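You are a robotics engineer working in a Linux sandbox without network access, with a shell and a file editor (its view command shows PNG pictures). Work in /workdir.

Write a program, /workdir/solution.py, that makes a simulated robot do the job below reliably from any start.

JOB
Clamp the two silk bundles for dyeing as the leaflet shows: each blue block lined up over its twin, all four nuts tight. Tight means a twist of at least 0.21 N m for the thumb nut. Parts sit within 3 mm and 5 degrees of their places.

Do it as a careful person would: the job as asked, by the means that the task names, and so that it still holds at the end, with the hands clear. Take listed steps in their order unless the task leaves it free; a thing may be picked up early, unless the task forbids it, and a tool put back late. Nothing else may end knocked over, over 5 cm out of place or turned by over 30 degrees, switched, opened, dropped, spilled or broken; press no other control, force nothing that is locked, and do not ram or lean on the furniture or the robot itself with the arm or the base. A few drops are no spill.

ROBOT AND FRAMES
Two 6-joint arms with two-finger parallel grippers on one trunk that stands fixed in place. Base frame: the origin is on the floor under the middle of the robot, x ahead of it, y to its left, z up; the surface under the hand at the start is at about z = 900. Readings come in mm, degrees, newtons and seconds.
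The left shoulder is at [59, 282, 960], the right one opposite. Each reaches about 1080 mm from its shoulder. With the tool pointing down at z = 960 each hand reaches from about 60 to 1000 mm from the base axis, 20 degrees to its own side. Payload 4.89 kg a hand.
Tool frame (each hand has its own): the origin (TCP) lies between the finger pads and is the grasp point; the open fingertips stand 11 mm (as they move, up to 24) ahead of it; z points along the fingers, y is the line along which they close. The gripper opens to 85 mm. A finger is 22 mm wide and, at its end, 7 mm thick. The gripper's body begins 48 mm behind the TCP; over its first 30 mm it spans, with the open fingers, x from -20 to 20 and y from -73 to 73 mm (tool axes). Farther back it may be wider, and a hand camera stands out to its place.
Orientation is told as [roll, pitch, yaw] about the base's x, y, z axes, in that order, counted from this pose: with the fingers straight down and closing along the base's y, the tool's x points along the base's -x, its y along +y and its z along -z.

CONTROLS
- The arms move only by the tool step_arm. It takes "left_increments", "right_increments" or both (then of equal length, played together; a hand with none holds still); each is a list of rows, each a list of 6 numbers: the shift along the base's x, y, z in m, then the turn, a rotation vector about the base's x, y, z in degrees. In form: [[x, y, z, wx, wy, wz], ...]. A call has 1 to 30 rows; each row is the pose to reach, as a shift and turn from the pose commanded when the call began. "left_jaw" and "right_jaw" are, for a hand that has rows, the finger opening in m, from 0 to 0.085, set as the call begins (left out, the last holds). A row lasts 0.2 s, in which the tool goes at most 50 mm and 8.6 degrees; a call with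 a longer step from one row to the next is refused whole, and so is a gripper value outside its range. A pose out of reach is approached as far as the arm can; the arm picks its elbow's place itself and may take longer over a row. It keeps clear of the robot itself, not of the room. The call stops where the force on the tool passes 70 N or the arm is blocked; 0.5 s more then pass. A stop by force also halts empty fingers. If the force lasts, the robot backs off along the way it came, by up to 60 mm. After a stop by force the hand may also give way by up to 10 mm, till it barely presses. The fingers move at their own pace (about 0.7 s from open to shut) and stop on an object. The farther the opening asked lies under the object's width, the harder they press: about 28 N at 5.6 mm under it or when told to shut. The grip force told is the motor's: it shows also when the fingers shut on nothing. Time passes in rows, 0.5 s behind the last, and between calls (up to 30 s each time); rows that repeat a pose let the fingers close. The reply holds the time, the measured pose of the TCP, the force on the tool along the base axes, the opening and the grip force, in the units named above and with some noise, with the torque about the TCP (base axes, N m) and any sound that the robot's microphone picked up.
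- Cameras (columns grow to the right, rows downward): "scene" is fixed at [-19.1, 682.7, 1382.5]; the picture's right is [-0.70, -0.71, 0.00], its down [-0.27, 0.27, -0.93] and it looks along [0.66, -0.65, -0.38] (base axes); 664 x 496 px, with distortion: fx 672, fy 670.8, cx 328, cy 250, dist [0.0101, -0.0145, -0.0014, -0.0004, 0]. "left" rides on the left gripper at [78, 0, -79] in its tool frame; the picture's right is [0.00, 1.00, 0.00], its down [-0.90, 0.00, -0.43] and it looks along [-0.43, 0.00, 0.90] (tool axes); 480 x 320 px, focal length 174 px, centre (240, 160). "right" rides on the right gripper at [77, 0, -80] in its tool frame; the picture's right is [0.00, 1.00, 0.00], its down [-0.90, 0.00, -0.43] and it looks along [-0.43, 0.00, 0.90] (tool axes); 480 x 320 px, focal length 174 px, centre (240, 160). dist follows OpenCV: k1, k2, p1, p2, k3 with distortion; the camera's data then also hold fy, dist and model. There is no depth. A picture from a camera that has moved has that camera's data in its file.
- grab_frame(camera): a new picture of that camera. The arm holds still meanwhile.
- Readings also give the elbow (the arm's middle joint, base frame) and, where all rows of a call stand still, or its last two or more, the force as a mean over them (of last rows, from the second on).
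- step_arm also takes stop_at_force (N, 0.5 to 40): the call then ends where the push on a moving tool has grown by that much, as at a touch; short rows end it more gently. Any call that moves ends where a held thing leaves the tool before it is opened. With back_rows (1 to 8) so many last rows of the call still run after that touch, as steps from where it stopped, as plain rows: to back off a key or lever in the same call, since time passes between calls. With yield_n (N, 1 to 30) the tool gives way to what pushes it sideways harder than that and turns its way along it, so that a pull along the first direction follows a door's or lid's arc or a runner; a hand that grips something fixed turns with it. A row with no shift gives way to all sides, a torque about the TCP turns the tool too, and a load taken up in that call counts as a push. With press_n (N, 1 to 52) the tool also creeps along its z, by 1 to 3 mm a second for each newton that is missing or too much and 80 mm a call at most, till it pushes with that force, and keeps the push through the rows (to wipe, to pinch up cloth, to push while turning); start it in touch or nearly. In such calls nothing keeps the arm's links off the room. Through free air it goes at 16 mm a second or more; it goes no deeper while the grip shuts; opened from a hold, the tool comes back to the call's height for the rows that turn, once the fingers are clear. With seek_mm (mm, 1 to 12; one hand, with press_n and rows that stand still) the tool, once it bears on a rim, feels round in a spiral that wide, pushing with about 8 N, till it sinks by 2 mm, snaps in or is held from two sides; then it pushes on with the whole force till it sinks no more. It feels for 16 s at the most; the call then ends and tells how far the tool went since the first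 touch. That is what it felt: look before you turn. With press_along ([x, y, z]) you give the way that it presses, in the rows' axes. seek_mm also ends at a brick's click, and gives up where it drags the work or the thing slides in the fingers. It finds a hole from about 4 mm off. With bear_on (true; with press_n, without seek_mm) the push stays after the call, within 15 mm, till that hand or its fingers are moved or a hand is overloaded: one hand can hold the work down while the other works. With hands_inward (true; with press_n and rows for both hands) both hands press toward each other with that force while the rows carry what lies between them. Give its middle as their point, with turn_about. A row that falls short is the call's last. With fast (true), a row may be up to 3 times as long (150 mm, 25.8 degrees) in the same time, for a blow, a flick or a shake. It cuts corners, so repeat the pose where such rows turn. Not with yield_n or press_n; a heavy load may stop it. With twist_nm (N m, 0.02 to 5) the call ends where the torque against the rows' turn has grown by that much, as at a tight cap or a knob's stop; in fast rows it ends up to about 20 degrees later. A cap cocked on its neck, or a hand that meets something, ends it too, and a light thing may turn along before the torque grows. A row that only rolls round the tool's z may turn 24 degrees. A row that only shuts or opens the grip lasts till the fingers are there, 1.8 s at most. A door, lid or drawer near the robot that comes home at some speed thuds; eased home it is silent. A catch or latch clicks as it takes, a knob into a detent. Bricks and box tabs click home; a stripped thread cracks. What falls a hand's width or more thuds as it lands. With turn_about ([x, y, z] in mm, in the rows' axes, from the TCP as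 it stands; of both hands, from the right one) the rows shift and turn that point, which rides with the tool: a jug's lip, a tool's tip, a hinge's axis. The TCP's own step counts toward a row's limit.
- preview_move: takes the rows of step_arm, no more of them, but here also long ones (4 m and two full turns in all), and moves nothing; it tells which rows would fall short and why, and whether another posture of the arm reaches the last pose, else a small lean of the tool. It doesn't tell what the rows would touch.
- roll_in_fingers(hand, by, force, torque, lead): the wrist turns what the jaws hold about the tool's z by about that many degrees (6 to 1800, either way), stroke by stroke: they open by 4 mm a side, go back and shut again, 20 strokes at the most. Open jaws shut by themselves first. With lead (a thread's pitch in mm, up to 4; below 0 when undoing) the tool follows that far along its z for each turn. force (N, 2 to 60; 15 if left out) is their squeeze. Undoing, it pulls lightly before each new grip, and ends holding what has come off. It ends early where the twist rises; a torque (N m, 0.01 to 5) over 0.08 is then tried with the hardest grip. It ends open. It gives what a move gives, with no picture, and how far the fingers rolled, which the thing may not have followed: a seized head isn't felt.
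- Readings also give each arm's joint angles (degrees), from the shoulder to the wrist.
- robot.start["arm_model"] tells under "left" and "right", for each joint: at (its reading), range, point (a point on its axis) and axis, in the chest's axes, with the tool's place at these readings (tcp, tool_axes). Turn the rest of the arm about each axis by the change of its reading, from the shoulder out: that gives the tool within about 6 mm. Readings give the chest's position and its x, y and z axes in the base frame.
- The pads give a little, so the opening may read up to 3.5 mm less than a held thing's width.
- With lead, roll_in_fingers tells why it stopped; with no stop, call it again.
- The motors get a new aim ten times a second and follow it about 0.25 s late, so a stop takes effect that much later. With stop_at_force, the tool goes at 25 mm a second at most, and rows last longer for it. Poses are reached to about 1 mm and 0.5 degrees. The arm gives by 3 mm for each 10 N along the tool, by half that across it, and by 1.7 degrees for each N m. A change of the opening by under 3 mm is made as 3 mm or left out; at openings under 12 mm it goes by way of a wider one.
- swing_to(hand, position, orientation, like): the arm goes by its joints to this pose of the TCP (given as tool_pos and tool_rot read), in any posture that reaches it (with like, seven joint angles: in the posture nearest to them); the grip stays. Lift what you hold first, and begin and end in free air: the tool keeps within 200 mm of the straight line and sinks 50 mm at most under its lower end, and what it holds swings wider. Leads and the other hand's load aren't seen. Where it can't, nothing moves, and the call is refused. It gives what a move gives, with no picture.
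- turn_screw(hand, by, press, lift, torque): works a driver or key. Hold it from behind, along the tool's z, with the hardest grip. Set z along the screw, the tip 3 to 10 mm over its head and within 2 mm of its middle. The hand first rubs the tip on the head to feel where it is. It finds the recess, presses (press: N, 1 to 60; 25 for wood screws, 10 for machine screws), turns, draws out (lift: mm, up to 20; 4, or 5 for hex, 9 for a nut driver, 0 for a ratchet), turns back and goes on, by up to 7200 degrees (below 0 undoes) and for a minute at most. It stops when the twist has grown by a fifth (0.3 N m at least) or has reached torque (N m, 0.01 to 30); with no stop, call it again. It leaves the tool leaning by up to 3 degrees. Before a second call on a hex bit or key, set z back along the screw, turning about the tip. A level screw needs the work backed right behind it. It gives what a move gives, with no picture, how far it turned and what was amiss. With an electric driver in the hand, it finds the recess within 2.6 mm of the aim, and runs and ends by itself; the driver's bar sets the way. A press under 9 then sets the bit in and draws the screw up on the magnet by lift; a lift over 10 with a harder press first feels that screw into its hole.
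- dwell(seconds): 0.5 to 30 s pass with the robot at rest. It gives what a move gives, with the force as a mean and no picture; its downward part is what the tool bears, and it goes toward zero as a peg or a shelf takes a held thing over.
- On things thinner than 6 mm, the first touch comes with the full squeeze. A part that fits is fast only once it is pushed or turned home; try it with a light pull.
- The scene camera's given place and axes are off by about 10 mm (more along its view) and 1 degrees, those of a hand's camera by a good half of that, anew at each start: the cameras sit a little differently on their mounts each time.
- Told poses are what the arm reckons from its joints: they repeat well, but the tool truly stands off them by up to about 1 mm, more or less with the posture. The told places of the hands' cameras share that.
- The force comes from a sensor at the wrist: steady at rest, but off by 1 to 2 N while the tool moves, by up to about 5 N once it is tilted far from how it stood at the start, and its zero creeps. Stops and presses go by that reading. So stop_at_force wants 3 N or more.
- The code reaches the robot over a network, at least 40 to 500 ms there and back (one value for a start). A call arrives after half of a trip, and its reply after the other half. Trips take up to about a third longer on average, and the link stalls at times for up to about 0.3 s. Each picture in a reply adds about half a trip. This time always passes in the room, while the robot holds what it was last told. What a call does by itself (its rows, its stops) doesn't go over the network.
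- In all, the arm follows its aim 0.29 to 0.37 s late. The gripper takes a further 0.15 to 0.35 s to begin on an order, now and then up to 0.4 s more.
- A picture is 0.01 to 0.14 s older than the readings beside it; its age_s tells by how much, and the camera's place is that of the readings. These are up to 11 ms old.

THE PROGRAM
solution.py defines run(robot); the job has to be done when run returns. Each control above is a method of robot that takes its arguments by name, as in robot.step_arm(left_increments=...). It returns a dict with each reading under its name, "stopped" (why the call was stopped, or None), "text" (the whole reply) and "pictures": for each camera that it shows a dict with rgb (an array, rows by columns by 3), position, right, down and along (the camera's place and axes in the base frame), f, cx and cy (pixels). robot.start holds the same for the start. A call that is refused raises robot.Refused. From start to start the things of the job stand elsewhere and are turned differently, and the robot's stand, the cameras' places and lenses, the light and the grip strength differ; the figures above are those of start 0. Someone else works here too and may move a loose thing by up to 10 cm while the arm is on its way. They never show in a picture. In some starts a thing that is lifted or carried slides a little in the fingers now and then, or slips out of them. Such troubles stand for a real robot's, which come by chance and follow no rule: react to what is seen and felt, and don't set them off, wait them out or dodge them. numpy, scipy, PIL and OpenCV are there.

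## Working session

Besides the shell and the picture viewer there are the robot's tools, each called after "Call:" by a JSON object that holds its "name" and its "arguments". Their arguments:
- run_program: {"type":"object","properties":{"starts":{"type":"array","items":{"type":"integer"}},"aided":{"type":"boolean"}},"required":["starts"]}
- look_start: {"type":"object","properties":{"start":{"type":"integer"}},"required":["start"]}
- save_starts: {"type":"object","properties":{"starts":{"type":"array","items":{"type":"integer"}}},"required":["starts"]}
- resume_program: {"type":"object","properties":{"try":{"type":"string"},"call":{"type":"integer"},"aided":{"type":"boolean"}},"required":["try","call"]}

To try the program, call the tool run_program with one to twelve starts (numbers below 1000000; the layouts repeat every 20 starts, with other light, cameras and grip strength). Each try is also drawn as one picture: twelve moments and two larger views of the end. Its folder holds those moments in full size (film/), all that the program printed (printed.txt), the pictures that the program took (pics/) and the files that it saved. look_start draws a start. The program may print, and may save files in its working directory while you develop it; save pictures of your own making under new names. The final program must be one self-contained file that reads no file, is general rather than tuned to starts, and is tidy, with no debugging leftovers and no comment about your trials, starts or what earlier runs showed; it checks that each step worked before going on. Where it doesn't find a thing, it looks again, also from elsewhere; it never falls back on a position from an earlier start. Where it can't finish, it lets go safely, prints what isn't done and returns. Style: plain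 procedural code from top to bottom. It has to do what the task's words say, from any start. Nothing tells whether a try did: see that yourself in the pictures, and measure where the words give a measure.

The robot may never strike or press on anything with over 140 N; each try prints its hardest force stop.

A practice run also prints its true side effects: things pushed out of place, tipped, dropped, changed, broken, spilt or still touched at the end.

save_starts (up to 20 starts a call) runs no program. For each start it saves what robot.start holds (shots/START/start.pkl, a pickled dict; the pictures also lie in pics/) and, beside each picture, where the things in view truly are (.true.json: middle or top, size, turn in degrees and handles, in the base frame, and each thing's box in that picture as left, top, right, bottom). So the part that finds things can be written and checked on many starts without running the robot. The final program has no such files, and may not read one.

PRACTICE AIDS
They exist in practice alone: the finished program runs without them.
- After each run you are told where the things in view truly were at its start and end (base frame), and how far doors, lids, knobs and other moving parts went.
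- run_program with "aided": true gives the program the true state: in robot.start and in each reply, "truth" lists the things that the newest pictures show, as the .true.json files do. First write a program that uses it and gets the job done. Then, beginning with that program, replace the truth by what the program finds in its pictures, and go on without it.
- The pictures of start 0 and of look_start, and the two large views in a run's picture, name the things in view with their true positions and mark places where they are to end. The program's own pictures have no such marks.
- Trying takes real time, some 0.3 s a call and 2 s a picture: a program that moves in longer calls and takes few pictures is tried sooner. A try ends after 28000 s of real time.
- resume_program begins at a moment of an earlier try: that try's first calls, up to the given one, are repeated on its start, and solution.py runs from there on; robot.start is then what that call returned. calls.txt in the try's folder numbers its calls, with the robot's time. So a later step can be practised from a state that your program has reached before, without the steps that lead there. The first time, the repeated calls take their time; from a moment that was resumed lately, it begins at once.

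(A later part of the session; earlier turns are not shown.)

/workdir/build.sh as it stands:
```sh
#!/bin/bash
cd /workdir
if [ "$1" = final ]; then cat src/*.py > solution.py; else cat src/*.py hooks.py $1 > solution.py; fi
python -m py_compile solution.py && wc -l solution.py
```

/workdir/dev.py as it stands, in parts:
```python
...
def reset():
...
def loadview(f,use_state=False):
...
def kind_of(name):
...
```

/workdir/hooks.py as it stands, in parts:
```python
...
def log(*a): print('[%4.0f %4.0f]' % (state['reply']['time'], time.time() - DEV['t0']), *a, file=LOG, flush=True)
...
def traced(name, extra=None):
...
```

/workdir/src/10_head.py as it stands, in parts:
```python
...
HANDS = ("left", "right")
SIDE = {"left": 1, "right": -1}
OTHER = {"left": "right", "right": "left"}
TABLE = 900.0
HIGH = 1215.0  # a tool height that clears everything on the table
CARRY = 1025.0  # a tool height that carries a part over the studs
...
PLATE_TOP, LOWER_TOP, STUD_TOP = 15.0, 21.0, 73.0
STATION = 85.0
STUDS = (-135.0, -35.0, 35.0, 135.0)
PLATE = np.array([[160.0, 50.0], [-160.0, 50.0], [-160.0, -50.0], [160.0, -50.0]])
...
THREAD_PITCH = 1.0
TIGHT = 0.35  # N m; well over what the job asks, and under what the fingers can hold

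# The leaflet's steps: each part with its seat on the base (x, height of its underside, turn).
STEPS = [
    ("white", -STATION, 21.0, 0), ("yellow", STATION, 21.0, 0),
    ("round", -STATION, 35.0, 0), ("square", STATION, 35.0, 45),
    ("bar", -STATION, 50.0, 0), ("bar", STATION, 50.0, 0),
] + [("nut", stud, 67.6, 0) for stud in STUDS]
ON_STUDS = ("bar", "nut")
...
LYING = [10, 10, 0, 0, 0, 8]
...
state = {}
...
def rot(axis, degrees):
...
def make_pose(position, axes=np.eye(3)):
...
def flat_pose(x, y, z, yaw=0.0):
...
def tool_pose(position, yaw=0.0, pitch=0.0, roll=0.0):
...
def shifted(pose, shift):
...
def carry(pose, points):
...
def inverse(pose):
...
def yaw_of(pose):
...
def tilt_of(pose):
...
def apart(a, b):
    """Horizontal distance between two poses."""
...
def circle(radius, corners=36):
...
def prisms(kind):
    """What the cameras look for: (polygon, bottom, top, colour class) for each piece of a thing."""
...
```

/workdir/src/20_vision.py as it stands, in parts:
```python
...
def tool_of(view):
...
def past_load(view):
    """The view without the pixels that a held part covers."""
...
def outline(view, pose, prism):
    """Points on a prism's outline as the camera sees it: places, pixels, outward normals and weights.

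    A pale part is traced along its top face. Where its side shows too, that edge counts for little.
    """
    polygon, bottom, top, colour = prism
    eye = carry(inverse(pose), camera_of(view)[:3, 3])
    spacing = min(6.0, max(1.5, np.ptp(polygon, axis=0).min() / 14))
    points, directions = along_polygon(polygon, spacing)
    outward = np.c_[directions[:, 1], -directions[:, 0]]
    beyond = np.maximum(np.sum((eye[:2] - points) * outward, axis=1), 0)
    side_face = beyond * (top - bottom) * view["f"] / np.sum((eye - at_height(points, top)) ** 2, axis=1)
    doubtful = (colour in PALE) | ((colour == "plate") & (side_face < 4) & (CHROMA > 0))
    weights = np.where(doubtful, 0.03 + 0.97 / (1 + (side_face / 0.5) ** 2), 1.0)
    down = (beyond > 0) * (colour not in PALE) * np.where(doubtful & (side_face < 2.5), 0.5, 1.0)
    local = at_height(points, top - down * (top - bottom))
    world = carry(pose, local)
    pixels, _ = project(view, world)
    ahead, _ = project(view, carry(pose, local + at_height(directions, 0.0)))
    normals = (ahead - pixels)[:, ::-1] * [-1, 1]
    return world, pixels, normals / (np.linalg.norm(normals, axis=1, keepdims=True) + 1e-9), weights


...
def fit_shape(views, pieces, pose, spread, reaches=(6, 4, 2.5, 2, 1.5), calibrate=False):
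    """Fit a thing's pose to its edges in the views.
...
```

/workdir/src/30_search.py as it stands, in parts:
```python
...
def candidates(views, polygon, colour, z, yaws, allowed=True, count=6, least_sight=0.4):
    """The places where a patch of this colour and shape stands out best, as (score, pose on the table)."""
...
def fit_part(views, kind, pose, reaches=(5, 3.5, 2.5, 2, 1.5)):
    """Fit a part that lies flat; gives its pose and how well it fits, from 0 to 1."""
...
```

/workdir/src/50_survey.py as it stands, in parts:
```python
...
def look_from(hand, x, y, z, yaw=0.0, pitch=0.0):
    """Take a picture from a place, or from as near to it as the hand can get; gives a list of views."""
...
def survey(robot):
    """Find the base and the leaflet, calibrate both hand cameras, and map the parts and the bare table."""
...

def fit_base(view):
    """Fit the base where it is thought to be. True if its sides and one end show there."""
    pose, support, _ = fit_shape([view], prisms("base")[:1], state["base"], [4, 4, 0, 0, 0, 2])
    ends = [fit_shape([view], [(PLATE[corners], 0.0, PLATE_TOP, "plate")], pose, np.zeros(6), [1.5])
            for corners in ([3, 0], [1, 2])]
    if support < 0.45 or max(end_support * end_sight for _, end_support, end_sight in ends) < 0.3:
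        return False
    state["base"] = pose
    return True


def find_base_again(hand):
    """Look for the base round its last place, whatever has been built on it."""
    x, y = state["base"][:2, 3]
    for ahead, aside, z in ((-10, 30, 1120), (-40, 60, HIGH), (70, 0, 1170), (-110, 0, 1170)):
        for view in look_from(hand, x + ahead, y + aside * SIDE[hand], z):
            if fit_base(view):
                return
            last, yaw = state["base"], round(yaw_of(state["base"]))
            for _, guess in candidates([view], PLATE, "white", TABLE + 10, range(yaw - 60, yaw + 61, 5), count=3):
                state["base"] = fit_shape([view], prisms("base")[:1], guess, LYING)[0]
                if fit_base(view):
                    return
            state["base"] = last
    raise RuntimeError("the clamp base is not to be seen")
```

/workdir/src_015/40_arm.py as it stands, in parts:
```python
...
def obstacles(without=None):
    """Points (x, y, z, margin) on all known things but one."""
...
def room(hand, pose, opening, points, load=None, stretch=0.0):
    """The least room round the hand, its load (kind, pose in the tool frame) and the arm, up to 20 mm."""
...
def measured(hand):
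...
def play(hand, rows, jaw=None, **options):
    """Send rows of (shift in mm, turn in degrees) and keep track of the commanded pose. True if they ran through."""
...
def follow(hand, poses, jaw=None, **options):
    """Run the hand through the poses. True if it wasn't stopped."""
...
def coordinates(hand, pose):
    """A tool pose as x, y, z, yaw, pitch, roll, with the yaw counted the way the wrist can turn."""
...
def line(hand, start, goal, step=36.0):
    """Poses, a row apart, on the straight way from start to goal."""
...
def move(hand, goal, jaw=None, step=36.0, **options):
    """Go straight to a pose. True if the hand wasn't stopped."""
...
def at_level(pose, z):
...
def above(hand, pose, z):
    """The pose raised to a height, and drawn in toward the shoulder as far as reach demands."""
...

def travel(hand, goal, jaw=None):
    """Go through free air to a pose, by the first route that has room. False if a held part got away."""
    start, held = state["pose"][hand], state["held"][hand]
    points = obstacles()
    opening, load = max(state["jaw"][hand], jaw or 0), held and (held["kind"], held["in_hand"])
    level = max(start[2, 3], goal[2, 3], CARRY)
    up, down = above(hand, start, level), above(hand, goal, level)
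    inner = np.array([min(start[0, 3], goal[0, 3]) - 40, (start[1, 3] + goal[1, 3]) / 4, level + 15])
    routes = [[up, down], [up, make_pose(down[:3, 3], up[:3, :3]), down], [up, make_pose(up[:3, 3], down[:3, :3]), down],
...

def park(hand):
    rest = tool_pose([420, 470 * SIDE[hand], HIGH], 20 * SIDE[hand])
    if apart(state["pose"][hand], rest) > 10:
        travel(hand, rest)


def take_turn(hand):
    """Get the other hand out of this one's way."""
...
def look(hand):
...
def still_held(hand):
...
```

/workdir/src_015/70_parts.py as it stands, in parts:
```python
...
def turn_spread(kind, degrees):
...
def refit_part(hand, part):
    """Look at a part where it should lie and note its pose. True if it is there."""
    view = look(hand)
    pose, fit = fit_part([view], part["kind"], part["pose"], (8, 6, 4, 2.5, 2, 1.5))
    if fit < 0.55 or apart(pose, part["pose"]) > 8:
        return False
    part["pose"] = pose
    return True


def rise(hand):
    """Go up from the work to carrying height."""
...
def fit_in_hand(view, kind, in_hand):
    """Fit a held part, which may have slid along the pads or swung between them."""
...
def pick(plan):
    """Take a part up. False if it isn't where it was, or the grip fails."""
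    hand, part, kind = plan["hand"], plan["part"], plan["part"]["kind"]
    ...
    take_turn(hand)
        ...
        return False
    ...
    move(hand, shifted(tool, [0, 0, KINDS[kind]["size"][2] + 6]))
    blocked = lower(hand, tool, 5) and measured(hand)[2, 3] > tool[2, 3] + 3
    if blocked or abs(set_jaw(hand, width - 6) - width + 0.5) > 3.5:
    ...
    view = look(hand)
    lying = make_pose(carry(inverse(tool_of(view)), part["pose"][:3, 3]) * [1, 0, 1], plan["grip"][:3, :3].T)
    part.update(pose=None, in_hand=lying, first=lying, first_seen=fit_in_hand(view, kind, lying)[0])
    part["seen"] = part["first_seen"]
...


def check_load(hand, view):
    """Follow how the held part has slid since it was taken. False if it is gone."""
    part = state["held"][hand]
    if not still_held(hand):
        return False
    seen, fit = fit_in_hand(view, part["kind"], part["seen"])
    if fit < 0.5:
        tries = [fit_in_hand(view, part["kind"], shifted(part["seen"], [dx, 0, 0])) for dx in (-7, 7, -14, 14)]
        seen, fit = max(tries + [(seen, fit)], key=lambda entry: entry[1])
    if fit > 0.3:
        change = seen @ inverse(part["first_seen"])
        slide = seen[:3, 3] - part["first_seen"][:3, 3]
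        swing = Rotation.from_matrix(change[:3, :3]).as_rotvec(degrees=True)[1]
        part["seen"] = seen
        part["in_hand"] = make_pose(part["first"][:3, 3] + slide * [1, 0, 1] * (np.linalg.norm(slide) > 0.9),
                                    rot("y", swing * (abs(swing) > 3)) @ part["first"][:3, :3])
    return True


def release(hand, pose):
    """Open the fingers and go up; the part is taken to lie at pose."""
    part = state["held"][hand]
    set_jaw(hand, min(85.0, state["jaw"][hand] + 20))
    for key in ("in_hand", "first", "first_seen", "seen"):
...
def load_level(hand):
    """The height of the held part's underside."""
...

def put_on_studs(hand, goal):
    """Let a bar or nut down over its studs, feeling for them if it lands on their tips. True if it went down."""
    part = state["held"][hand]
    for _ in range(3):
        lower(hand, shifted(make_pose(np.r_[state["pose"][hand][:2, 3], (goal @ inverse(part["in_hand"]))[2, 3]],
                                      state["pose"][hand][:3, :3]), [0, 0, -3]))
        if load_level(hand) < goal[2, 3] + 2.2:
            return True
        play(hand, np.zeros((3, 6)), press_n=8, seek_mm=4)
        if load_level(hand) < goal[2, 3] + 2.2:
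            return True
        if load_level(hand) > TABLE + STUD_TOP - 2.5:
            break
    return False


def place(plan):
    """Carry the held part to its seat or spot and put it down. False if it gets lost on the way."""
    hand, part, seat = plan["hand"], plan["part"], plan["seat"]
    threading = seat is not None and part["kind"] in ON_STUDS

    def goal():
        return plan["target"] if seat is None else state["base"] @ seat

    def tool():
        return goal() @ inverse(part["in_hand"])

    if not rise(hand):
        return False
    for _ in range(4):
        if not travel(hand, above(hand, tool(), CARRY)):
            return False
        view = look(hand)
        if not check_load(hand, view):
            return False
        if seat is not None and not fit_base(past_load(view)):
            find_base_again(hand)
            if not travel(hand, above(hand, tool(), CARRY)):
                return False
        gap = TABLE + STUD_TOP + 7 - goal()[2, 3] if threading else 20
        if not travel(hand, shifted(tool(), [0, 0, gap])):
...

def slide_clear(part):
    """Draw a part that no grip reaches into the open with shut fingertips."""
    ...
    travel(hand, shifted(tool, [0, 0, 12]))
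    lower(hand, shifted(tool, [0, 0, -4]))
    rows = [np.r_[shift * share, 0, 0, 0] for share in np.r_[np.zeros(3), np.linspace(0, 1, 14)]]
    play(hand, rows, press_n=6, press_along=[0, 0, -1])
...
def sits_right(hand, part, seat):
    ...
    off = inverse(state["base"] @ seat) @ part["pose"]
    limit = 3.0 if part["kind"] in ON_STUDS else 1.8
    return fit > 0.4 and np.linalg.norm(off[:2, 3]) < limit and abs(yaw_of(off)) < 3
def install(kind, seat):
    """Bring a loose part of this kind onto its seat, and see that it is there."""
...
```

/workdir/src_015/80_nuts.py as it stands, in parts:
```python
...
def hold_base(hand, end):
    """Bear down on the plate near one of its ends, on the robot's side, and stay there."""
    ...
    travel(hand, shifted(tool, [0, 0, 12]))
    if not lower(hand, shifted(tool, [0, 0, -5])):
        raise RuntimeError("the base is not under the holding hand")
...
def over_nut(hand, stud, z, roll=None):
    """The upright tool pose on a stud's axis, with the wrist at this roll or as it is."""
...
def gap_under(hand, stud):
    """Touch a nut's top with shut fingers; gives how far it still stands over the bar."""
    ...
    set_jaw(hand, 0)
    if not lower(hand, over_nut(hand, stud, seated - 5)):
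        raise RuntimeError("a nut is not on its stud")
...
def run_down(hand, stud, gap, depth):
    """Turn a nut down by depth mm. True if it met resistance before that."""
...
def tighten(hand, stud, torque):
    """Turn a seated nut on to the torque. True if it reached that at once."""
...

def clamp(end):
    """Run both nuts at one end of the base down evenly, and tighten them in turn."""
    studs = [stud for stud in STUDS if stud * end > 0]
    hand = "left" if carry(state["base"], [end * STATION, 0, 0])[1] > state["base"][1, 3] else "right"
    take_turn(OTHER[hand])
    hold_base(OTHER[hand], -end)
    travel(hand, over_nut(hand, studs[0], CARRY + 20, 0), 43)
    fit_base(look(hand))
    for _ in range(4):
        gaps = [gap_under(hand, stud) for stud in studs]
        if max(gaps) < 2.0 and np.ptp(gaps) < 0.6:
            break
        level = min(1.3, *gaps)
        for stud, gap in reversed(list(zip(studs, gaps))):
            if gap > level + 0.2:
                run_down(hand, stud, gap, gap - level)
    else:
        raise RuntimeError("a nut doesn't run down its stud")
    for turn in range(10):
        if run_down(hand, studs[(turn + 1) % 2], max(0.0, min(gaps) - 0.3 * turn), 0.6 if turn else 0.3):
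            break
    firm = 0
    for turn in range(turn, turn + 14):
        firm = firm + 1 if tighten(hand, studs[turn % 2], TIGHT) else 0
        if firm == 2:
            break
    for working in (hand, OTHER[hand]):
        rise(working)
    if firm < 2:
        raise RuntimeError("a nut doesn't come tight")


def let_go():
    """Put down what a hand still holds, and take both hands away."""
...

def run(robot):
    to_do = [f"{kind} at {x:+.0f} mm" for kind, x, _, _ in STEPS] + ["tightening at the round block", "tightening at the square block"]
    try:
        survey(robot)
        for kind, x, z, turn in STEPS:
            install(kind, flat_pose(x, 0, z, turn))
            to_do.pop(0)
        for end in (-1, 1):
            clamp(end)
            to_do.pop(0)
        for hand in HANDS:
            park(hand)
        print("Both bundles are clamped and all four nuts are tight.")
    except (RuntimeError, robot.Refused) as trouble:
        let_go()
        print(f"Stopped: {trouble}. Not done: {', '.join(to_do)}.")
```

```bash
cd /workdir && python - <<'EOF'
def sub(p, old, new):
    s=open(p).read(); assert s.count(old)==1,(p,old,s.count(old)); open(p,'w').write(s.replace(old,new))
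def block(p, first, after, new):
    s=open(p).read(); a=s.index(first); b=s.index(after,a) if after else len(s); open(p,'w').write(s[:a]+new+s[b:])

sub('src/20_vision.py',' & (side_face < 4) & (CHROMA > 0))',' & (side_face < 4))')
sub('src/20_vision.py','''    A pale part is traced along its top face. Where its side shows too, that edge counts for little.
''','''    A pale part is traced along its top face. An edge counts for little where a side face
    shows beside it that could be taken for the top.
''')
sub('src/10_head.py','''TIGHT = 0.35  # N m; well over what the job asks, and under what the fingers can hold
''','''# N m for the nuts in turn: all over what the job asks, the later ones for fingers that slip sooner.
TWISTS = (0.36, 0.36, 0.32, 0.32, 0.3, 0.3, 0.28, 0.28, 0.26, 0.26, 0.25, 0.25, 0.24, 0.24)
''')

block('src/40_arm.py','def travel(','def park(','''def routes(hand, start, goal):
    """Lists of poses by way of which the hand may go from start to goal, the shortest first."""
    level = max(start[2, 3], goal[2, 3], CARRY)
    up, down = above(hand, start, level), above(hand, goal, level)
    if min(start[2, 3], goal[2, 3]) >= CARRY - 1 or apart(start, goal) < 15:
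        yield []
    yield [up, down]
    yield [up, make_pose(down[:3, 3], up[:3, :3]), down]
    yield [up, make_pose(up[:3, 3], down[:3, :3]), down]
    yaws = [coordinates(hand, pose)[3] for pose in (up, down)]
    for z in (level + 15, level + 80):
        for x in (min(start[0, 3], goal[0, 3]) - 40, 580, 480):
            for y in ((start[1, 3] + goal[1, 3]) / 4, start[1, 3], goal[1, 3]):
                turn = [make_pose([x, y, z], pose[:3, :3]) for pose in (up, down)]
                yield [up, *turn, down]
                yield [up, tool_pose([x, y, z], np.mean(yaws)), down]
                yield [up, *(tool_pose([x, y, z], yaw) for yaw in yaws), down]
                yield turn
    yield [above(hand, start, HIGH), above(hand, goal, HIGH)]


def find_way(hand, start, goal, opening, points, load):
    """The legs of the first route with enough room or else of the roomiest; None if none is free."""
    enough = max(-3.0, min(6.0, *(room(hand, pose, opening, points, load) - 0.5 for pose in (start, goal))))
    best, best_room = None, -4.0
    for route in routes(hand, start, goal):
        stops = [start] + route + [goal]
        legs = [(a, b) for a, b in zip(stops, stops[1:]) if not np.allclose(a, b, atol=0.01)] or [(start, goal)]
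        least = np.inf
        for pose in (pose for a, b in legs for pose in line(hand, a, b, 15)):
            least = min(least, room(hand, pose, opening, points, load, 8))
            if least <= best_room:
                break
        else:
            best, best_room = legs, least
        if best_room > enough:
            break
    return best


def travel(hand, goal, jaw=None):
    """Go through free air to a pose. False if a held part got away."""
    held = state["held"][hand]
    legs = find_way(hand, state["pose"][hand], goal, max(state["jaw"][hand], jaw or 0), obstacles(),
                    held and (held["kind"], held["in_hand"]))
    if legs is None:
        raise RuntimeError(f"the {hand} hand has no free way")
    arrived = follow(hand, [pose for a, b in legs for pose in line(hand, a, b) + [b]], jaw)
    if held and not still_held(hand):
        return False
    if not arrived:
        raise RuntimeError(f"the {hand} hand was stopped on its way: {state['reply']['stopped']}")
    off = inverse(state["pose"][hand]) @ measured(hand)
    if np.linalg.norm(off[:3, 3]) > 1.3 or Rotation.from_matrix(off[:3, :3]).magnitude() > np.radians(0.7):
        state["pose"][hand] = measured(hand)
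    return True


def creep(hand, goal):
    """Come down to a pose in short steps, each making up for what the arm fell short in the last."""
    move(hand, shifted(goal, [0, 0, 3]))
    for height in (2, 1, 0):
        move(hand, shifted(goal, [0, 0, height]) @ inverse(measured(hand)) @ state["pose"][hand])


def lower(hand, z, force=4.0):
    """Feel straight down to a height. True if the hand touched something on the way."""
    return not move(hand, at_level(state["pose"][hand], z), step=2.5, stop_at_force=force)


''')

block('src/50_survey.py','def fit_base(',None,'''def fit_base(view):
    """Fit the base near where it is thought to be. True if its sides and one end show there."""
    for wide in ((), (14, 14, 10, 8)):
        pose, support, _ = fit_shape([view], prisms("base")[:1], state["base"], [4, 4, 0, 0, 0, 2], wide + (6, 4, 2.5, 2, 1.5))
        ends = [fit_shape([view], [(PLATE[corners], 0.0, PLATE_TOP, "plate")], pose, np.zeros(6), [1.5])
                for corners in ([3, 0], [1, 2])]
        if support > 0.45 and max(end_support * end_sight for _, end_support, end_sight in ends) > 0.3:
            state["base"] = pose
            return True
    return False


def find_base_again(hand):
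    """Look for the base round its last place, whatever has been built on it."""
    x, y = state["base"][:2, 3]
    for ahead, aside, z in ((-10, 30, 1120), (-40, 60, HIGH), (70, 0, 1170), (-110, 0, 1170)):
        for view in look_from(hand, x + ahead, y + aside * SIDE[hand], z):
            if fit_base(view):
                return
            last, yaw = state["base"], round(yaw_of(state["base"]))
            for _, guess in candidates([view], PLATE, "white", TABLE + 10, range(yaw - 60, yaw + 61, 5), count=3):
                state["base"] = fit_shape([view], prisms("base")[:1], guess, LYING)[0]
                if fit_base(view):
                    return
            state["base"] = last
    raise RuntimeError("the clamp base is not to be seen")
''')

p='src/70_parts.py'
sub(p,'''    blocked = lower(hand, tool, 5) and''','''    blocked = lower(hand, tool[2, 3], 5) and''')
sub(p,'''    lying = make_pose(carry(inverse(tool_of(view)), part["pose"][:3, 3]) * [1, 0, 1], plan["grip"][:3, :3].T)
''','''    pose, _, _ = fit_shape([view], prisms(kind), part["pose"], [0.5, 0.5, 0, 0, 0, turn_spread(kind, 0.5)], (2.5, 2, 1.5))
    lying = make_pose(carry(inverse(tool_of(view)), pose[:3, 3]) * [1, 0, 1], plan["grip"][:3, :3].T)
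''')
block(p,'def check_load(','def release(','''def check_load(hand, view):
    """Follow how the held part has slid since it was taken. False if it is gone."""
    part = state["held"][hand]
    if not still_held(hand):
        return False
    seen, fit = fit_in_hand(view, part["kind"], part["seen"])
    if fit < 0.5:
        tries = [fit_in_hand(view, part["kind"], shifted(part["seen"], [dx, 0, 0])) for dx in (-7, 7, -14, 14)]
        seen, fit = max(tries + [(seen, fit - 0.1)], key=lambda entry: entry[1])
    if fit < 0.4:
        return True
    first, up = part["first"], part["first"][:3, 2]
    slide, level = (seen - part["first_seen"])[:3, 3] * [1, 0, 1], np.cross(up, [0, 1, 0])
    if abs(slide @ level) < 2.5:  # one picture tells depth poorly, so a small slide is taken to be straight down
        ray = (first - state["told_mount"][hand])[:3, 3] * [1, 0, 1]
        slide = slide - ray * (slide @ level) / (ray @ level)
    swing = Rotation.from_matrix((seen @ inverse(part["first_seen"]))[:3, :3]).as_rotvec(degrees=True)[1]
    part["seen"] = seen
    part["in_hand"] = make_pose(first[:3, 3] + slide, rot("y", swing * (abs(swing) > 3)) @ first[:3, :3])
    return True


''')
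block(p,'def put_on_studs(','def slide_clear(','''def put_on_studs(hand, goal):
    """Let a bar or nut down over its studs; if it lands on their tips, try beside that. True if it went down."""
    tool = goal @ inverse(state["held"][hand]["in_hand"])
    over_tips = shifted(tool, [0, 0, TABLE + STUD_TOP + 2.5 - goal[2, 3]])
    for aside in [np.zeros(2), *circle(1.1, 6)[[0, 3, 1, 4, 2, 5]], np.zeros(2)]:
        move(hand, at_level(state["pose"][hand], over_tips[2, 3] + 3))
        creep(hand, shifted(over_tips, tool[:3, :2] @ aside))
        lower(hand, tool[2, 3] - 5, 9)
        if load_level(hand) < goal[2, 3] + 2.5 or not still_held(hand):
            return True
    play(hand, np.zeros((3, 6)), press_n=8, seek_mm=4)
    return load_level(hand) < goal[2, 3] + 2.5


def place(plan):
    """Carry the held part to its seat or spot and put it down. False if it gets lost on the way."""
    hand, part, seat = plan["hand"], plan["part"], plan["seat"]
    threading = seat is not None and part["kind"] in ON_STUDS

    def goal():
        return plan["target"] if seat is None else state["base"] @ seat

    def tool():
        return goal() @ inverse(part["in_hand"])

    for _ in range(4):
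        if not rise(hand) or not travel(hand, above(hand, tool(), CARRY)):
            return False
        view = look(hand)
        if not check_load(hand, view):
            return False
        if seat is not None and not fit_base(past_load(view)):
            find_base_again(hand)
            if not travel(hand, above(hand, tool(), CARRY)):
                return False
        gap = TABLE + STUD_TOP + 9 - goal()[2, 3] if threading else 20
        if not travel(hand, shifted(tool(), [0, 0, gap])):
            return False
        view = look(hand)
        if not check_load(hand, view):
            return False
        if seat is not None:
            fit_base(past_load(view))
        if threading:
            down = put_on_studs(hand, goal())
        else:
            creep(hand, shifted(tool(), [0, 0, gap - 5]))
            lower(hand, tool()[2, 3] - 5)
            down = load_level(hand) < goal()[2, 3] + 5
        if not still_held(hand):
            return False
        if down:
            release(hand, goal())
            return True
    raise RuntimeError(f"the {part['kind']} doesn't go down on its place")


''')
sub(p,'''    lower(hand, shifted(tool, [0, 0, -4]))
    rows''','''    lower(hand, tool[2, 3] - 4)
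    rows''')
sub(p,'''    view = look(hand)
    fit_base(view)
    part["pose"], fit''','''    view = look(hand)
    if not fit_base(view):
        find_base_again(hand)
    part["pose"], fit''')
sub(p,'''limit = 3.0 if part["kind"] in ON_STUDS else 1.8''','''limit = 3.5 if part["kind"] in ON_STUDS else 1.9''')

p='src/80_nuts.py'
sub(p,"lower(hand, shifted(tool, [0, 0, -5]))","lower(hand, tool[2, 3] - 5)")
sub(p,"lower(hand, over_nut(hand, stud, seated - 5))","lower(hand, seated - 5)")
block(p,'def clamp(','def let_go(','''def clamp(end):
    """Run both nuts at one end of the base down evenly, and tighten them in turn. True if both are tight."""
    studs = [stud for stud in STUDS if stud * end > 0]
    hand = "left" if carry(state["base"], [end * STATION, 0, 0])[1] > state["base"][1, 3] else "right"
    take_turn(OTHER[hand])
    hold_base(OTHER[hand], -end)
    travel(hand, over_nut(hand, studs[0], CARRY + 20, 0), 43)
    fit_base(look(hand))
    for _ in range(4):
        gaps = [gap_under(hand, stud) for stud in studs]
        if max(gaps) < 1.3 and np.ptp(gaps) < 0.6:
            break
        level = min(0.6, *gaps)
        for stud, gap in reversed(list(zip(studs, gaps))):
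            if gap > level + 0.2:
                run_down(hand, stud, gap, gap - level)
    else:
        raise RuntimeError("a nut doesn't run down its stud")
    for stroke in range(10):
        if run_down(hand, studs[(stroke + 1) % 2], 0.0, 0.8 if stroke else 0.4):
            break
    firm = 0
    for turn, twist in enumerate(TWISTS, stroke):
        firm = firm + 1 if tighten(hand, studs[turn % 2], twist) else 0
        if firm == 2:
            break
    for working in (hand, OTHER[hand]):
        rise(working)
    return firm == 2


''')
block(p,'def run(robot)',None,'''def run(robot):
    tightening = {-1: "tightening at the round block", 1: "tightening at the square block"}
    to_do = [f"{kind} at {x:+.0f} mm" for kind, x, _, _ in STEPS] + list(tightening.values())
    try:
        survey(robot)
        for kind, x, z, turn in STEPS:
            install(kind, flat_pose(x, 0, z, turn))
            to_do.pop(0)
        for end, step in tightening.items():
            if clamp(end):
                to_do.remove(step)
        for hand in HANDS:
            park(hand)
    except (RuntimeError, robot.Refused) as trouble:
        print(f"Stopped: {trouble}.")
        let_go()
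    print(f"Not done: {', '.join(to_do)}." if to_do else "Both bundles are clamped and all four nuts are tight.")
''')
EOF
cat t7.py; cat t4.py
```

```text
from dev import *
from stats import truth
import sys,time
LEAF={2:(752,-558,-88),8:(829,-600,-90),11:(776,-541,-90)}
def setup(i):
    reset(); T=truth(i)
    b=[t for t in T if kind_of(t['name'])=='base'][0]
    l=([(*t['centre'][:2],t['yaw']) for t in T if kind_of(t['name'])=='leaflet']+[LEAF.get(i)])[0]
    state.update(base=flat_pose(*b['centre'][:2],900,b['yaw']),leaflet=flat_pose(l[0],l[1],900,l[2]+90)@flat_pose(-96,-2,0),leaflet_margin=7,held={h:None for h in HANDS},jaw={h:85 for h in HANDS})
    state['parts']=[dict(kind=kind_of(t['name']),pose=flat_pose(*t['centre'][:2],900,t['yaw']+45*('square' in t['name']))) for t in T if kind_of(t['name']) in KINDS]
    state['bare']=(MAP_X>b['centre'][0]-105)&(MAP_X<b['centre'][0]+185)&(MAP_Y<520)
def follow(hand,poses,jaw=None,**k):
    state['pose'][hand]=poses[-1]
    if jaw: state['jaw'][hand]=jaw
    return True
def measured(h): return state['pose'][h]
def still_held(h): return True
import dev
for n in ('follow','measured','still_held'): setattr(dev,n,globals()[n])
for i in map(int,sys.argv[1:]):
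    setup(i); t0=time.time(); out=[]
    for kind,u,z,yaw in STEPS:
        seat=flat_pose(u,0,z,yaw)
        for k in range(3):
            m=plan_move([p for p in state['parts'] if p['kind']==kind and 'on_base' not in p],seat)
            if m is None: out.append(kind+':NONE!!!'); break
            h,ac,le,of=m['style']; part=m['part']
            out.append('%s%s:%s%s%s%s(%.0f)'%(kind[:2],'' if m['seat'] is not None else '>>',h[0].upper(),'x'*ac,'%+d'%le if le else '','o%d'%of if of else '',m['cost']))
            state['pose'][h]=tool_pose([420,470*SIDE[h],HIGH],20*SIDE[h]); tool=part['pose']@m['grip']
            try:
                state['jaw'][h]=open_width(kind,ac)
                travel(h,above(h,tool,CARRY)); travel(h,shifted(tool,[0,0,35]))
                part['pose']=None; part['in_hand']=inverse(m['grip']); state['held'][h]=part; state['jaw'][h]=grip_width(kind,ac)
                travel(h,above(h,tool,CARRY)); travel(h,above(h,m['target']@m['grip'],CARRY))
            except RuntimeError as e: out.append('NOWAY!!!')
            state['held'][h]=None; part.pop('in_hand',0)
            if m['seat'] is None: part['pose']=m['target']
            else: part['on_base']=m['seat']; break
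    print(i,' '.join(out),'%.0fs'%(time.time()-t0),flush=True)
from dev import *
import sys,time
for d in sys.argv[1:]:
    vs,T=loadrun(d); t0=time.time()
    l=[t for t in T if 'leaf' in t['name']][0]
    P=flat_pose(*l['centre'][:2],900,l['yaw']+90)@flat_pose(-96.5,0,0)
    sv=[vs[k] for k in (0,1,2,8,9,10,11,12,18,19)]
    state['leaflet']=L=spot_leaflet(sv)
    e=inverse(P)@L if L is not None else None
    s='%s leaf %s %.1fs|'%(d[5:],None if e is None else '%.0f %.0f %.1f'%(e[0,3],e[1,3],yaw_of(e)),time.time()-t0)
    al=open_table()
    for k in KINDS:
        tt=[t for t in T if kind_of(t['name'])==k]; F=spot_parts(sv,k,al); s+=' '+k[:2]+('' if len(F)=={'bar':2,'nut':4}.get(k,1) else '!!!')
        for f,p in F:
            t=min(tt,key=lambda t:np.hypot(*(p[:2,3]-t['centre'][:2])))
            s+=' %.2f/%.1f'%(f,np.hypot(*(p[:2,3]-t['centre'][:2])))
            if KINDS[k]['period']: s+='/%.0f'%wrap(yaw_of(p)-t['yaw']-45*(k=='square'),KINDS[k]['period'])
    print(s,'%.0fs'%(time.time()-t0))
```

```bash
cd /workdir && nproc && cat > t11.py <<'EOF'
import dev
from dev import *
import sys,re
dev.still_held=lambda h:True
for d in sys.argv[1:]:
    L=open(d+'/log.txt').read().split('\n'); looks=[]
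    for l in L:
        m=re.search(r'look (\d+)',l)
        if m: looks.append(int(m.group(1)))
        m=re.search(r'pick plan\((\w+).*-> True',l)
        if m:
            kind=m.group(1); n=looks[-1]
            reset()
            try: vn=loadview(f'{d}/v{n+1:03d}.pkl',True)
            except: continue
            hand=vn['hand']; held=state['held'][hand]
            vh=loadview(f'{d}/v{n-2:03d}.pkl'); v1=loadview(f'{d}/v{n-1:03d}.pkl'); vg=loadview(f'{d}/v{n:03d}.pkl')
            T=tool_of(vg); P=T@held['first']; P=flat_pose(P[0,3],P[1,3],min((900,921,935,950,967.6),key=lambda z:abs(z-P[2,3])),yaw_of(P))
            tt=[t for t in vg['truth'] if kind_of(t['name'])==kind]; t=min(tt,key=lambda t:np.linalg.norm(np.array(t['centre'])-T[:3,3]))
            s='%s %-6s %2d true x %5.1f old %5.2f'%(d[-3:],kind,n,carry(inverse(T),np.r_[t['centre'][:2],P[2,3]])[0],held['first'][0,3])
            for v in (vh,v1):
                P,f=fit_part([v],kind,P,(8,6,4,2.5,2,1.5)); s+=' %5.2f(%.2f)'%((inverse(T)@P)[0,3],f)
            P,f,_=fit_shape([vg],prisms(kind),P,[0.5,0.5,0,0,0,turn_spread(kind,0.5)],(2.5,2,1.5)); s+=' grip %5.2f(%.2f) |'%((inverse(T)@P)[0,3],f)
            lying=make_pose(carry(inverse(T),P[:3,3])*[1,0,1],held['first'][:3,:3])
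            held.update(in_hand=lying,first=lying,first_seen=fit_in_hand(vg,kind,lying)[0]); held['seen']=held['first_seen']
            for k in (1,2):
                v=loadview(f'{d}/v{n+k:03d}.pkl'); f=fit_in_hand(v,kind,held['seen'])[1]; check_load(hand,v)
                s+=' f%.2f raw %s -> %s t%.0f'%(f,(held['seen']-held['first_seen'])[[0,2],3],(held['in_hand']-lying)[[0,2],3],tilt_of(inverse(lying)@held['in_hand']))
            print(s)
EOF
(python t11.py runs/015_start100 runs/015_start118 runs/015_start108 runs/015_start107 > v/t11.txt &
 python t4.py runs/013* runs/014* > v/t4.txt 2>&1 &
 python t7.py 0 1 2 3 4 5 6 7 8 9 > v/t7a.txt 2>&1 &
 python t7.py 10 11 12 13 14 15 16 17 18 19 > v/t7b.txt 2>&1 & wait); cat v/t11.txt v/t4.txt v/t7a.txt v/t7b.txt
```

```text
2
100 white  22 true x  -1.2 old -0.51 -0.33(1.00) -1.22(0.78) grip -0.60(0.82) | f0.90 raw [ 0.36 -0.16] -> [0.  0.3] t0 f0.47 raw [-1.45  1.33] -> [ 0.   -0.57] t0
100 yellow 28 true x   0.0 old  0.43  0.10(1.00)  0.29(0.97) grip  0.10(0.60) | f0.63 raw [-0.72  0.32] -> [ 0.   -0.63] t0 f0.67 raw [-1.42  1.11] -> [ 0.   -0.76] t0
100 round  34 true x   0.4 old  0.28  0.07(0.97)  0.28(0.89) grip  0.22(0.67) | f1.00 raw [-0.13  5.85] -> [0.   5.67] t0 f0.92 raw [-0.2   5.99] -> [0.   5.73] t0
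100 square 40 true x   0.7 old  0.46  0.99(1.00)  0.46(0.98) grip  0.40(0.65) | f1.00 raw [ 0.25 -1.07] -> [ 0.   -0.73] t0 f1.00 raw [ 0.36 -1.16] -> [ 0.   -0.67] t0
100 bar    46 true x   1.8 old  0.42  0.21(1.00)  0.32(1.00) grip  0.55(0.98) | f0.92 raw [-0.19  3.08] -> [0.   2.82] t0 f0.93 raw [-0.51  3.89] -> [0.   3.18] t0
100 bar    52 true x   1.0 old  1.20 -0.15(1.00)  0.71(0.99) grip  0.27(0.98) | f0.83 raw [ 0.66 -1.21] -> [ 0.  -0.3] t0 f0.83 raw [ 0.46 -0.69] -> [ 0.   -0.06] t0
100 nut    58 true x  -0.3 old -0.05  0.16(1.00) -0.05(1.00) grip  0.13(1.00) | f0.81 raw [-0.29  0.24] -> [ 0.   -0.15] t0 f0.78 raw [-0.28  0.07] -> [ 0.   -0.32] t0
100 nut    64 true x  -0.8 old -0.21  0.10(1.00) -0.22(0.86) grip -0.42(0.81) | f1.00 raw [-0.38  0.68] -> [0.   0.17] t0 f0.94 raw [-0.48  0.81] -> [0.   0.16] t0
100 nut    70 true x  -0.3 old  0.05  0.33(0.94)  0.05(0.97) grip -0.11(0.88) | f0.93 raw [-1.01  0.67] -> [ 0.  -0.7] t0 f0.80 raw [-1.21  0.78] -> [ 0.   -0.86] t0
100 nut    76 true x   0.5 old  0.64  0.67(1.00)  0.63(1.00) grip  0.61(0.78) | f0.88 raw [-0.12 -0.15] -> [ 0.   -0.32] t0 f0.84 raw [-0.21  0.06] -> [ 0.   -0.24] t0
100 nut    82 true x   0.2 old  0.32  0.16(1.00)  0.30(0.94) grip  0.22(0.81) | f1.00 raw [-0.7   0.65] -> [ 0.   -0.31] t0 f1.00 raw [-0.85  0.77] -> [ 0.  -0.4] t0
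118 white  22 true x  -6.5 old -5.67 -5.34(1.00) -5.67(0.98) grip -6.26(0.80) | f0.93 raw [-1.03  0.15] -> [ 1.21 -2.72] t0 f0.72 raw [-0.93  0.23] -> [ 1.   -2.26] t0
118 yellow 28 true x   0.8 old  0.39  0.67(0.95)  0.10(1.00) grip  0.18(0.77) | f0.81 raw [ 0.77 -0.28] -> [0.   0.75] t0 f0.59 raw [-0.74  0.35] -> [ 0.   -0.64] t0
118 round  34 true x   5.9 old  5.89  6.50(0.97)  5.87(0.97) grip  5.68(0.77) | f1.00 raw [-0.02  0.1 ] -> [0.02 0.04] t0 f1.00 raw [-0.04  0.12] -> [0.01 0.03] t0
118 square 40 true x   0.8 old  0.46  0.54(1.00)  0.46(1.00) grip -0.07(1.00) | f1.00 raw [-0.13  0.14] -> [ 0.   -0.05] t0 f1.00 raw [-0.04  0.06] -> [0. 0.] t0
118 bar    46 true x  -0.7 old -0.90 -1.10(1.00) -0.97(1.00) grip -1.32(0.96) | f0.76 raw [ 0.05 -0.01] -> [0.   0.05] t0 f0.81 raw [0.04 0.03] -> [0.   0.08] t0
118 bar    52 true x   0.4 old -0.55 -0.57(1.00) -0.40(1.00) grip -0.59(0.94) | f0.68 raw [-0.   0.3] -> [0.   0.29] t0 f0.77 raw [ 0.25 -0.11] -> [0.   0.24] t0
118 nut    58 true x   0.9 old  0.34  0.61(1.00)  0.33(1.00) grip  0.30(1.00) | f1.00 raw [-0.47  0.56] -> [ 0.  -0.1] t0 f1.00 raw [-0.61  0.68] -> [ 0.   -0.17] t0
118 nut    64 true x   1.6 old  0.27  0.47(1.00)  0.29(1.00) grip  0.21(0.67) | f1.00 raw [-0.49  0.39] -> [ 0.   -0.29] t0 f1.00 raw [-0.56  0.5 ] -> [ 0.   -0.29] t0
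118 nut    70 true x   1.3 old  0.54  1.20(1.00)  0.53(1.00) grip  0.62(0.97) | f1.00 raw [ 0.18 -0.1 ] -> [0.   0.16] t0 f1.00 raw [0.05 0.05] -> [0.   0.12] t0
118 nut    76 true x   0.9 old  0.68  0.52(1.00)  0.71(1.00) grip  0.30(0.77) | f0.94 raw [-0.78  0.84] -> [ 0.   -0.26] t0 f0.90 raw [-0.62  0.72] -> [ 0.   -0.14] t0
108 white  22 true x  -3.2 old  0.29 -4.05(0.80) -4.18(0.86) grip -4.18(0.77) | f0.58 raw [ 0.24 -0.18] -> [0.   0.12] t0 f0.53 raw [ 0.82 -0.39] -> [0.   0.64] t0
108 white  28 true x  -0.1 old -0.75 -0.23(1.00) -0.97(0.98) grip -0.57(0.61) | f0.68 raw [ 0.95 -0.53] -> [0.   0.76] t0 f0.52 raw [-0.69  0.39] -> [ 0.   -0.54] t0
108 white  34 true x  -0.6 old -0.61 -0.51(1.00) -0.91(0.91) grip -0.50(0.40) | f0.65 raw [ 0.25 -0.25] -> [0.   0.08] t0 f0.58 raw [ 0.68 -0.26] -> [0.   0.64] t0
108 yellow 48 true x  -6.7 old -7.14 -6.86(1.00) -7.14(1.00) grip -6.76(0.83) | f0.96 raw [-0.62  0.32] -> [ 0.49 -1.1 ] t0 f0.93 raw [-0.32  0.16] -> [ 0.26 -0.58] t0
107 white  32 true x   0.3 old  0.02 -0.13(0.98)  0.06(1.00) grip  0.01(0.84) | f0.52 raw [-0.51  0.19] -> [ 0.   -0.48] t0 f0.66 raw [1.11 0.71] -> [0.   2.19] t0
107 yellow 38 true x  -0.5 old  0.35 -0.01(0.80) -0.50(0.78) grip -0.11(0.74) | f0.57 raw [ 1.17 -0.5 ] -> [0.   1.05] t0 f0.56 raw [0.01 0.23] -> [0.   0.24] t0
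107 round  44 true x   0.6 old  0.30  0.45(0.94)  0.32(0.97) grip  0.37(0.96) | f0.72 raw [-0.1   0.06] -> [ 0.   -0.07] t0 f0.80 raw [-0.2   0.27] -> [ 0.   -0.01] t0
107 square 50 true x  -0.3 old -0.32 -0.31(0.98) -0.31(1.00) grip -0.62(1.00) | f1.00 raw [-0.19  0.13] -> [ 0.   -0.13] t0 f1.00 raw [-0.06 -0.16] -> [ 0.   -0.24] t0
013_start12 leaf 0 -3 0.3 2.0s| wh 0.88/1.2/-0 ye 0.83/1.2/0 ro 1.00/0.6 sq 0.96/0.2/-0 ba 1.00/0.5/0 0.99/0.6/-0 nu 1.00/0.6 1.00/1.0 1.00/0.7 0.95/0.2 9s
013_start18 leaf 1 -2 0.0 1.9s| wh 0.96/0.5/0 ye 0.81/0.7/0 ro 1.00/2.0 sq 0.94/0.8/-1 ba 0.99/1.1/0 0.99/0.3/0 nu 1.00/0.9 0.98/0.4 0.98/0.4 0.82/0.6 8s
013_start2 leaf 1 -3 0.2 0.9s| wh 0.88/0.9/0 ye 0.88/0.5/0 ro 0.98/0.3 sq 0.97/1.2/-1 ba!!! 1.00/0.6/0 1.00/0.1/0 0.63/69.6/-3 nu 1.00/0.7 1.00/0.6 0.99/0.8 0.98/0.8 6s
013_start8 leaf 0 -4 -0.1 1.9s| wh 0.98/0.2/0 ye 0.81/1.1/0 ro 0.95/1.6 sq 0.84/0.7/0 ba 0.94/1.0/-0 0.91/0.4/1 nu 1.00/1.8 0.81/0.4 0.78/1.5 0.74/1.2 9s
014_start103 leaf 2 -3 0.4 2.0s| wh 0.72/0.4/0 ye 0.83/1.5/-0 ro 1.00/0.3 sq 0.76/1.1/-0 ba!!! 1.00/0.8/-0 0.99/1.0/-0 0.73/70.7/2 nu 1.00/0.7 1.00/0.7 1.00/0.2 0.97/0.8 8s
014_start104 leaf 2 -3 0.1 0.9s| wh 0.78/0.9/-0 ye 0.85/0.4/-0 ro 0.91/0.9 sq 0.87/1.1/-0 ba 0.99/0.3/0 0.99/0.5/-0 nu 1.00/1.1 0.95/0.2 0.70/1.4 0.66/0.9 5s
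014_start105 leaf 1 -2 0.0 2.0s| wh 1.00/0.5/-0 ye 0.94/1.1/-0 ro 0.98/0.2 sq 0.98/0.0/-0 ba 0.99/0.3/0 0.99/0.2/-0 nu 1.00/1.1 1.00/0.6 1.00/0.9 1.00/0.4 9s
014_start107 leaf 1 -2 -0.0 1.0s| wh 0.96/0.8/-0 ye 0.82/0.7/0 ro 1.00/0.8 sq 0.97/0.7/-0 ba 1.00/0.5/0 0.97/0.2/-0 nu!!! 1.00/0.1 1.00/0.9 0.96/0.4 5s
014_start110 leaf 2 -2 0.1 1.9s| wh 0.93/1.3/0 ye 0.88/1.3/0 ro 1.00/0.9 sq 0.95/1.7/0 ba 1.00/0.7/-0 1.00/1.1/0 nu 1.00/1.8 1.00/1.2 1.00/0.9 0.73/1.1 6s
014_start111 leaf 1 -3 0.1 1.0s| wh 0.89/1.8/0 ye 0.87/0.9/-0 ro 0.96/0.5 sq 0.96/0.5/-0 ba 0.99/0.4/0 0.99/0.7/0 nu 1.00/0.5 0.92/0.4 0.74/0.8 0.66/0.5 5s
014_start113 leaf 1 -2 0.1 1.0s| wh 0.77/1.0/-0 ye 0.98/1.4/1 ro 1.00/1.7 sq 0.98/0.4/-0 ba 0.98/1.1/0 0.97/1.1/0 nu 1.00/1.0 0.99/1.1 0.97/0.9 0.96/0.6 5s
014_start114 leaf 1 -2 -0.1 2.0s| wh 0.96/0.8/-0 ye 0.95/0.2/1 ro 1.00/0.9 sq 0.94/0.1/-0 ba 0.99/0.2/-0 0.98/0.1/0 nu 1.00/0.8 1.00/0.5 0.91/1.0 0.70/1.1 9s
014_start117 leaf 2 -2 -0.1 2.2s| wh 0.95/0.4/0 ye 0.92/0.7/-0 ro 0.98/1.0 sq 0.94/1.8/1 ba 0.99/0.9/-0 0.99/0.9/0 nu 1.00/0.7 1.00/1.3 1.00/0.3 1.00/1.4 7s
014_start119 leaf -1 -3 -0.2 2.1s| wh 0.84/0.9/-0 ye 0.92/1.2/0 ro 0.87/0.7 sq 0.87/2.3/0 ba 1.00/1.2/-0 0.89/1.7/-0 nu 0.94/0.9 0.94/0.2 0.89/2.2 0.81/1.0 7s
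0 wh:L(5) ye:L(1) ro:L(2) sq:L(0) ba:L(2) ba:L(6) nu:L(-5) nu:L(-2) nu:L(0) nu:L(3) 13s
1 wh:R(8) ye:L(3) ro:R-12(11) sq:L(1) ba:L(3) ba:R(9) nu:L(-2) nu:L(-0) nu:R(-1) nu>>:R+12(6) nu:R(-3) 17s
2 wh:R(3) ye:L(5) ro:R-12(11) sq:L(2) ba:R(10) ba>>:R-24(22) ba:R(0) nu:L(-3) nu:L(-1) nu:R(-1) nu:R(7) 11s
3 wh:R+12(15) ye:L(4) ro:R-12(11) sq:L(2) ba:L(3) ba:R(3) nu:L(-2) nu:R(-2) nu:R(-1) nu:R(-1) 10s
4 wh:R(3) ye:L(3) ro:R-24(23) sq:L(2) ba:L(3) ba:R(2) nu:L(-4) nu:R(-3) nu:R(-3) nu:R(-1) 9s
5 wh:R(3) ye:R(3) ro:R(1) sq:R(2) ba:L(3) ba:L(9) nu:L(-3) nu:R(-1) nu:R(0) nu:R(16) 12s
6 wh:R+24(42) ye:L(4) ro:L(0) sq:L(-1) ba:L(0) ba:L(6) nu:L(-6) nu:L(-1) nu:R(-1) nu:R(-0) 14s
7 wh:R(3) ye:R(5) ro:R(-0) sq:L(3) ba:R(5) bar:NONE!!! nu:R(-2) nu:R(-1) nu:L(0) nu:R(3) 7s
8 wh:R(-0) ye:L+24(30) ro:R(1) sq:R+12(23) ba:L(1) ba>>:R-12(15) ba:R(-1) nu:R(-2) nu:R(-2) nu:R(-2) nu>>:R-24(14) nu:R(-3) 8s
9 wh:R(4) ye:L(3) ro:R-12(12) sq:L(1) ba:L(1) ba:R(1) nu:L(-4) nu:L(-2) nu:R(-1) nu:R(1) 5s
10 wh>>:Rx-12(33) wh:L(2) ye:L(5) ro:R-24(22) sq:L(3) ba:L(4) ba>>:R-24(26) ba:R(8) nu:R(-0) nu:R(-1) nu:R(-1) nu:R(9) 13s
11 wh:R(2) ye:L(4) ro:R+24(28) sq:L(2) ba:L(3) ba:R(3) nu:L(-4) nu:L(-1) nu:R(-2) nu:R(12) 6s
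12 wh:R(2) ye:L(3) ro:R-24(21) sq:L(2) ba:L(3) ba:L(8) nu:L(-1) nu:R(0) nu:R(-0) nu:R(2) 10s
13 wh:L(3) ye:L(1) ro:L-24(23) sq:L(3) ba:L(0) ba:R(6) nu:L(-4) nu:L(-1) nu:L(0) nu:L(3) 6s
14 wh:R(0) ye:L(0) ro:R(-1) sq:L(-1) ba:R(2) ba:L(3) nu:R(-3) nu:R(-1) nu:L(-1) nu:L(-1) 8s
15 wh:L(9) ye:L(2) ro:L(1) sq:L(-1) ba:L(0) ba:R(4) nu:L(-4) nu:L(-2) nu:L(-1) nu:R(-1) 10s
16 wh:R(11) ye:L(3) ro:L(2) sq:L(1) ba:L(3) ba:R(2) nu:L(-2) nu:R(-2) nu:R(-2) nu:R(-2) 11s
17 wh:R(4) ye:L(3) ro:R-24(22) sq:L(1) ba:L(2) ba>>:R+12(9) ba:R(1) nu:L(-1) nu:R(-1) nu:R(-1) nu:R(-1) 13s
18 wh:L+24(40) ye:L(1) ro:L-24(23) sq:L(-1) ba:L(1) ba:L(6) nu:L(-4) nu:L(-2) nu:R(-0) nu:L(1) 8s
19 wh:R+24(29) ye:L(3) ro:L-12(17) sq:L(1) ba:L(1) ba>>:L-12(18) ba:R(3) nu:L(-4) nu:L(-0) nu:R(-1) nu>>:L-24(28) nu:R(-2) 17s
```

```bash
cd /workdir && cat >> hooks.py <<'EOF'
traced('creep', lambda h, g: 'err %s yaw %.2f' % ((measured(h) - g)[:3, 3], yaw_of(inverse(g) @ measured(h))))
traced('slide_clear'); traced('find_parts')
EOF
./build.sh
```

```text
1484 solution.py
```

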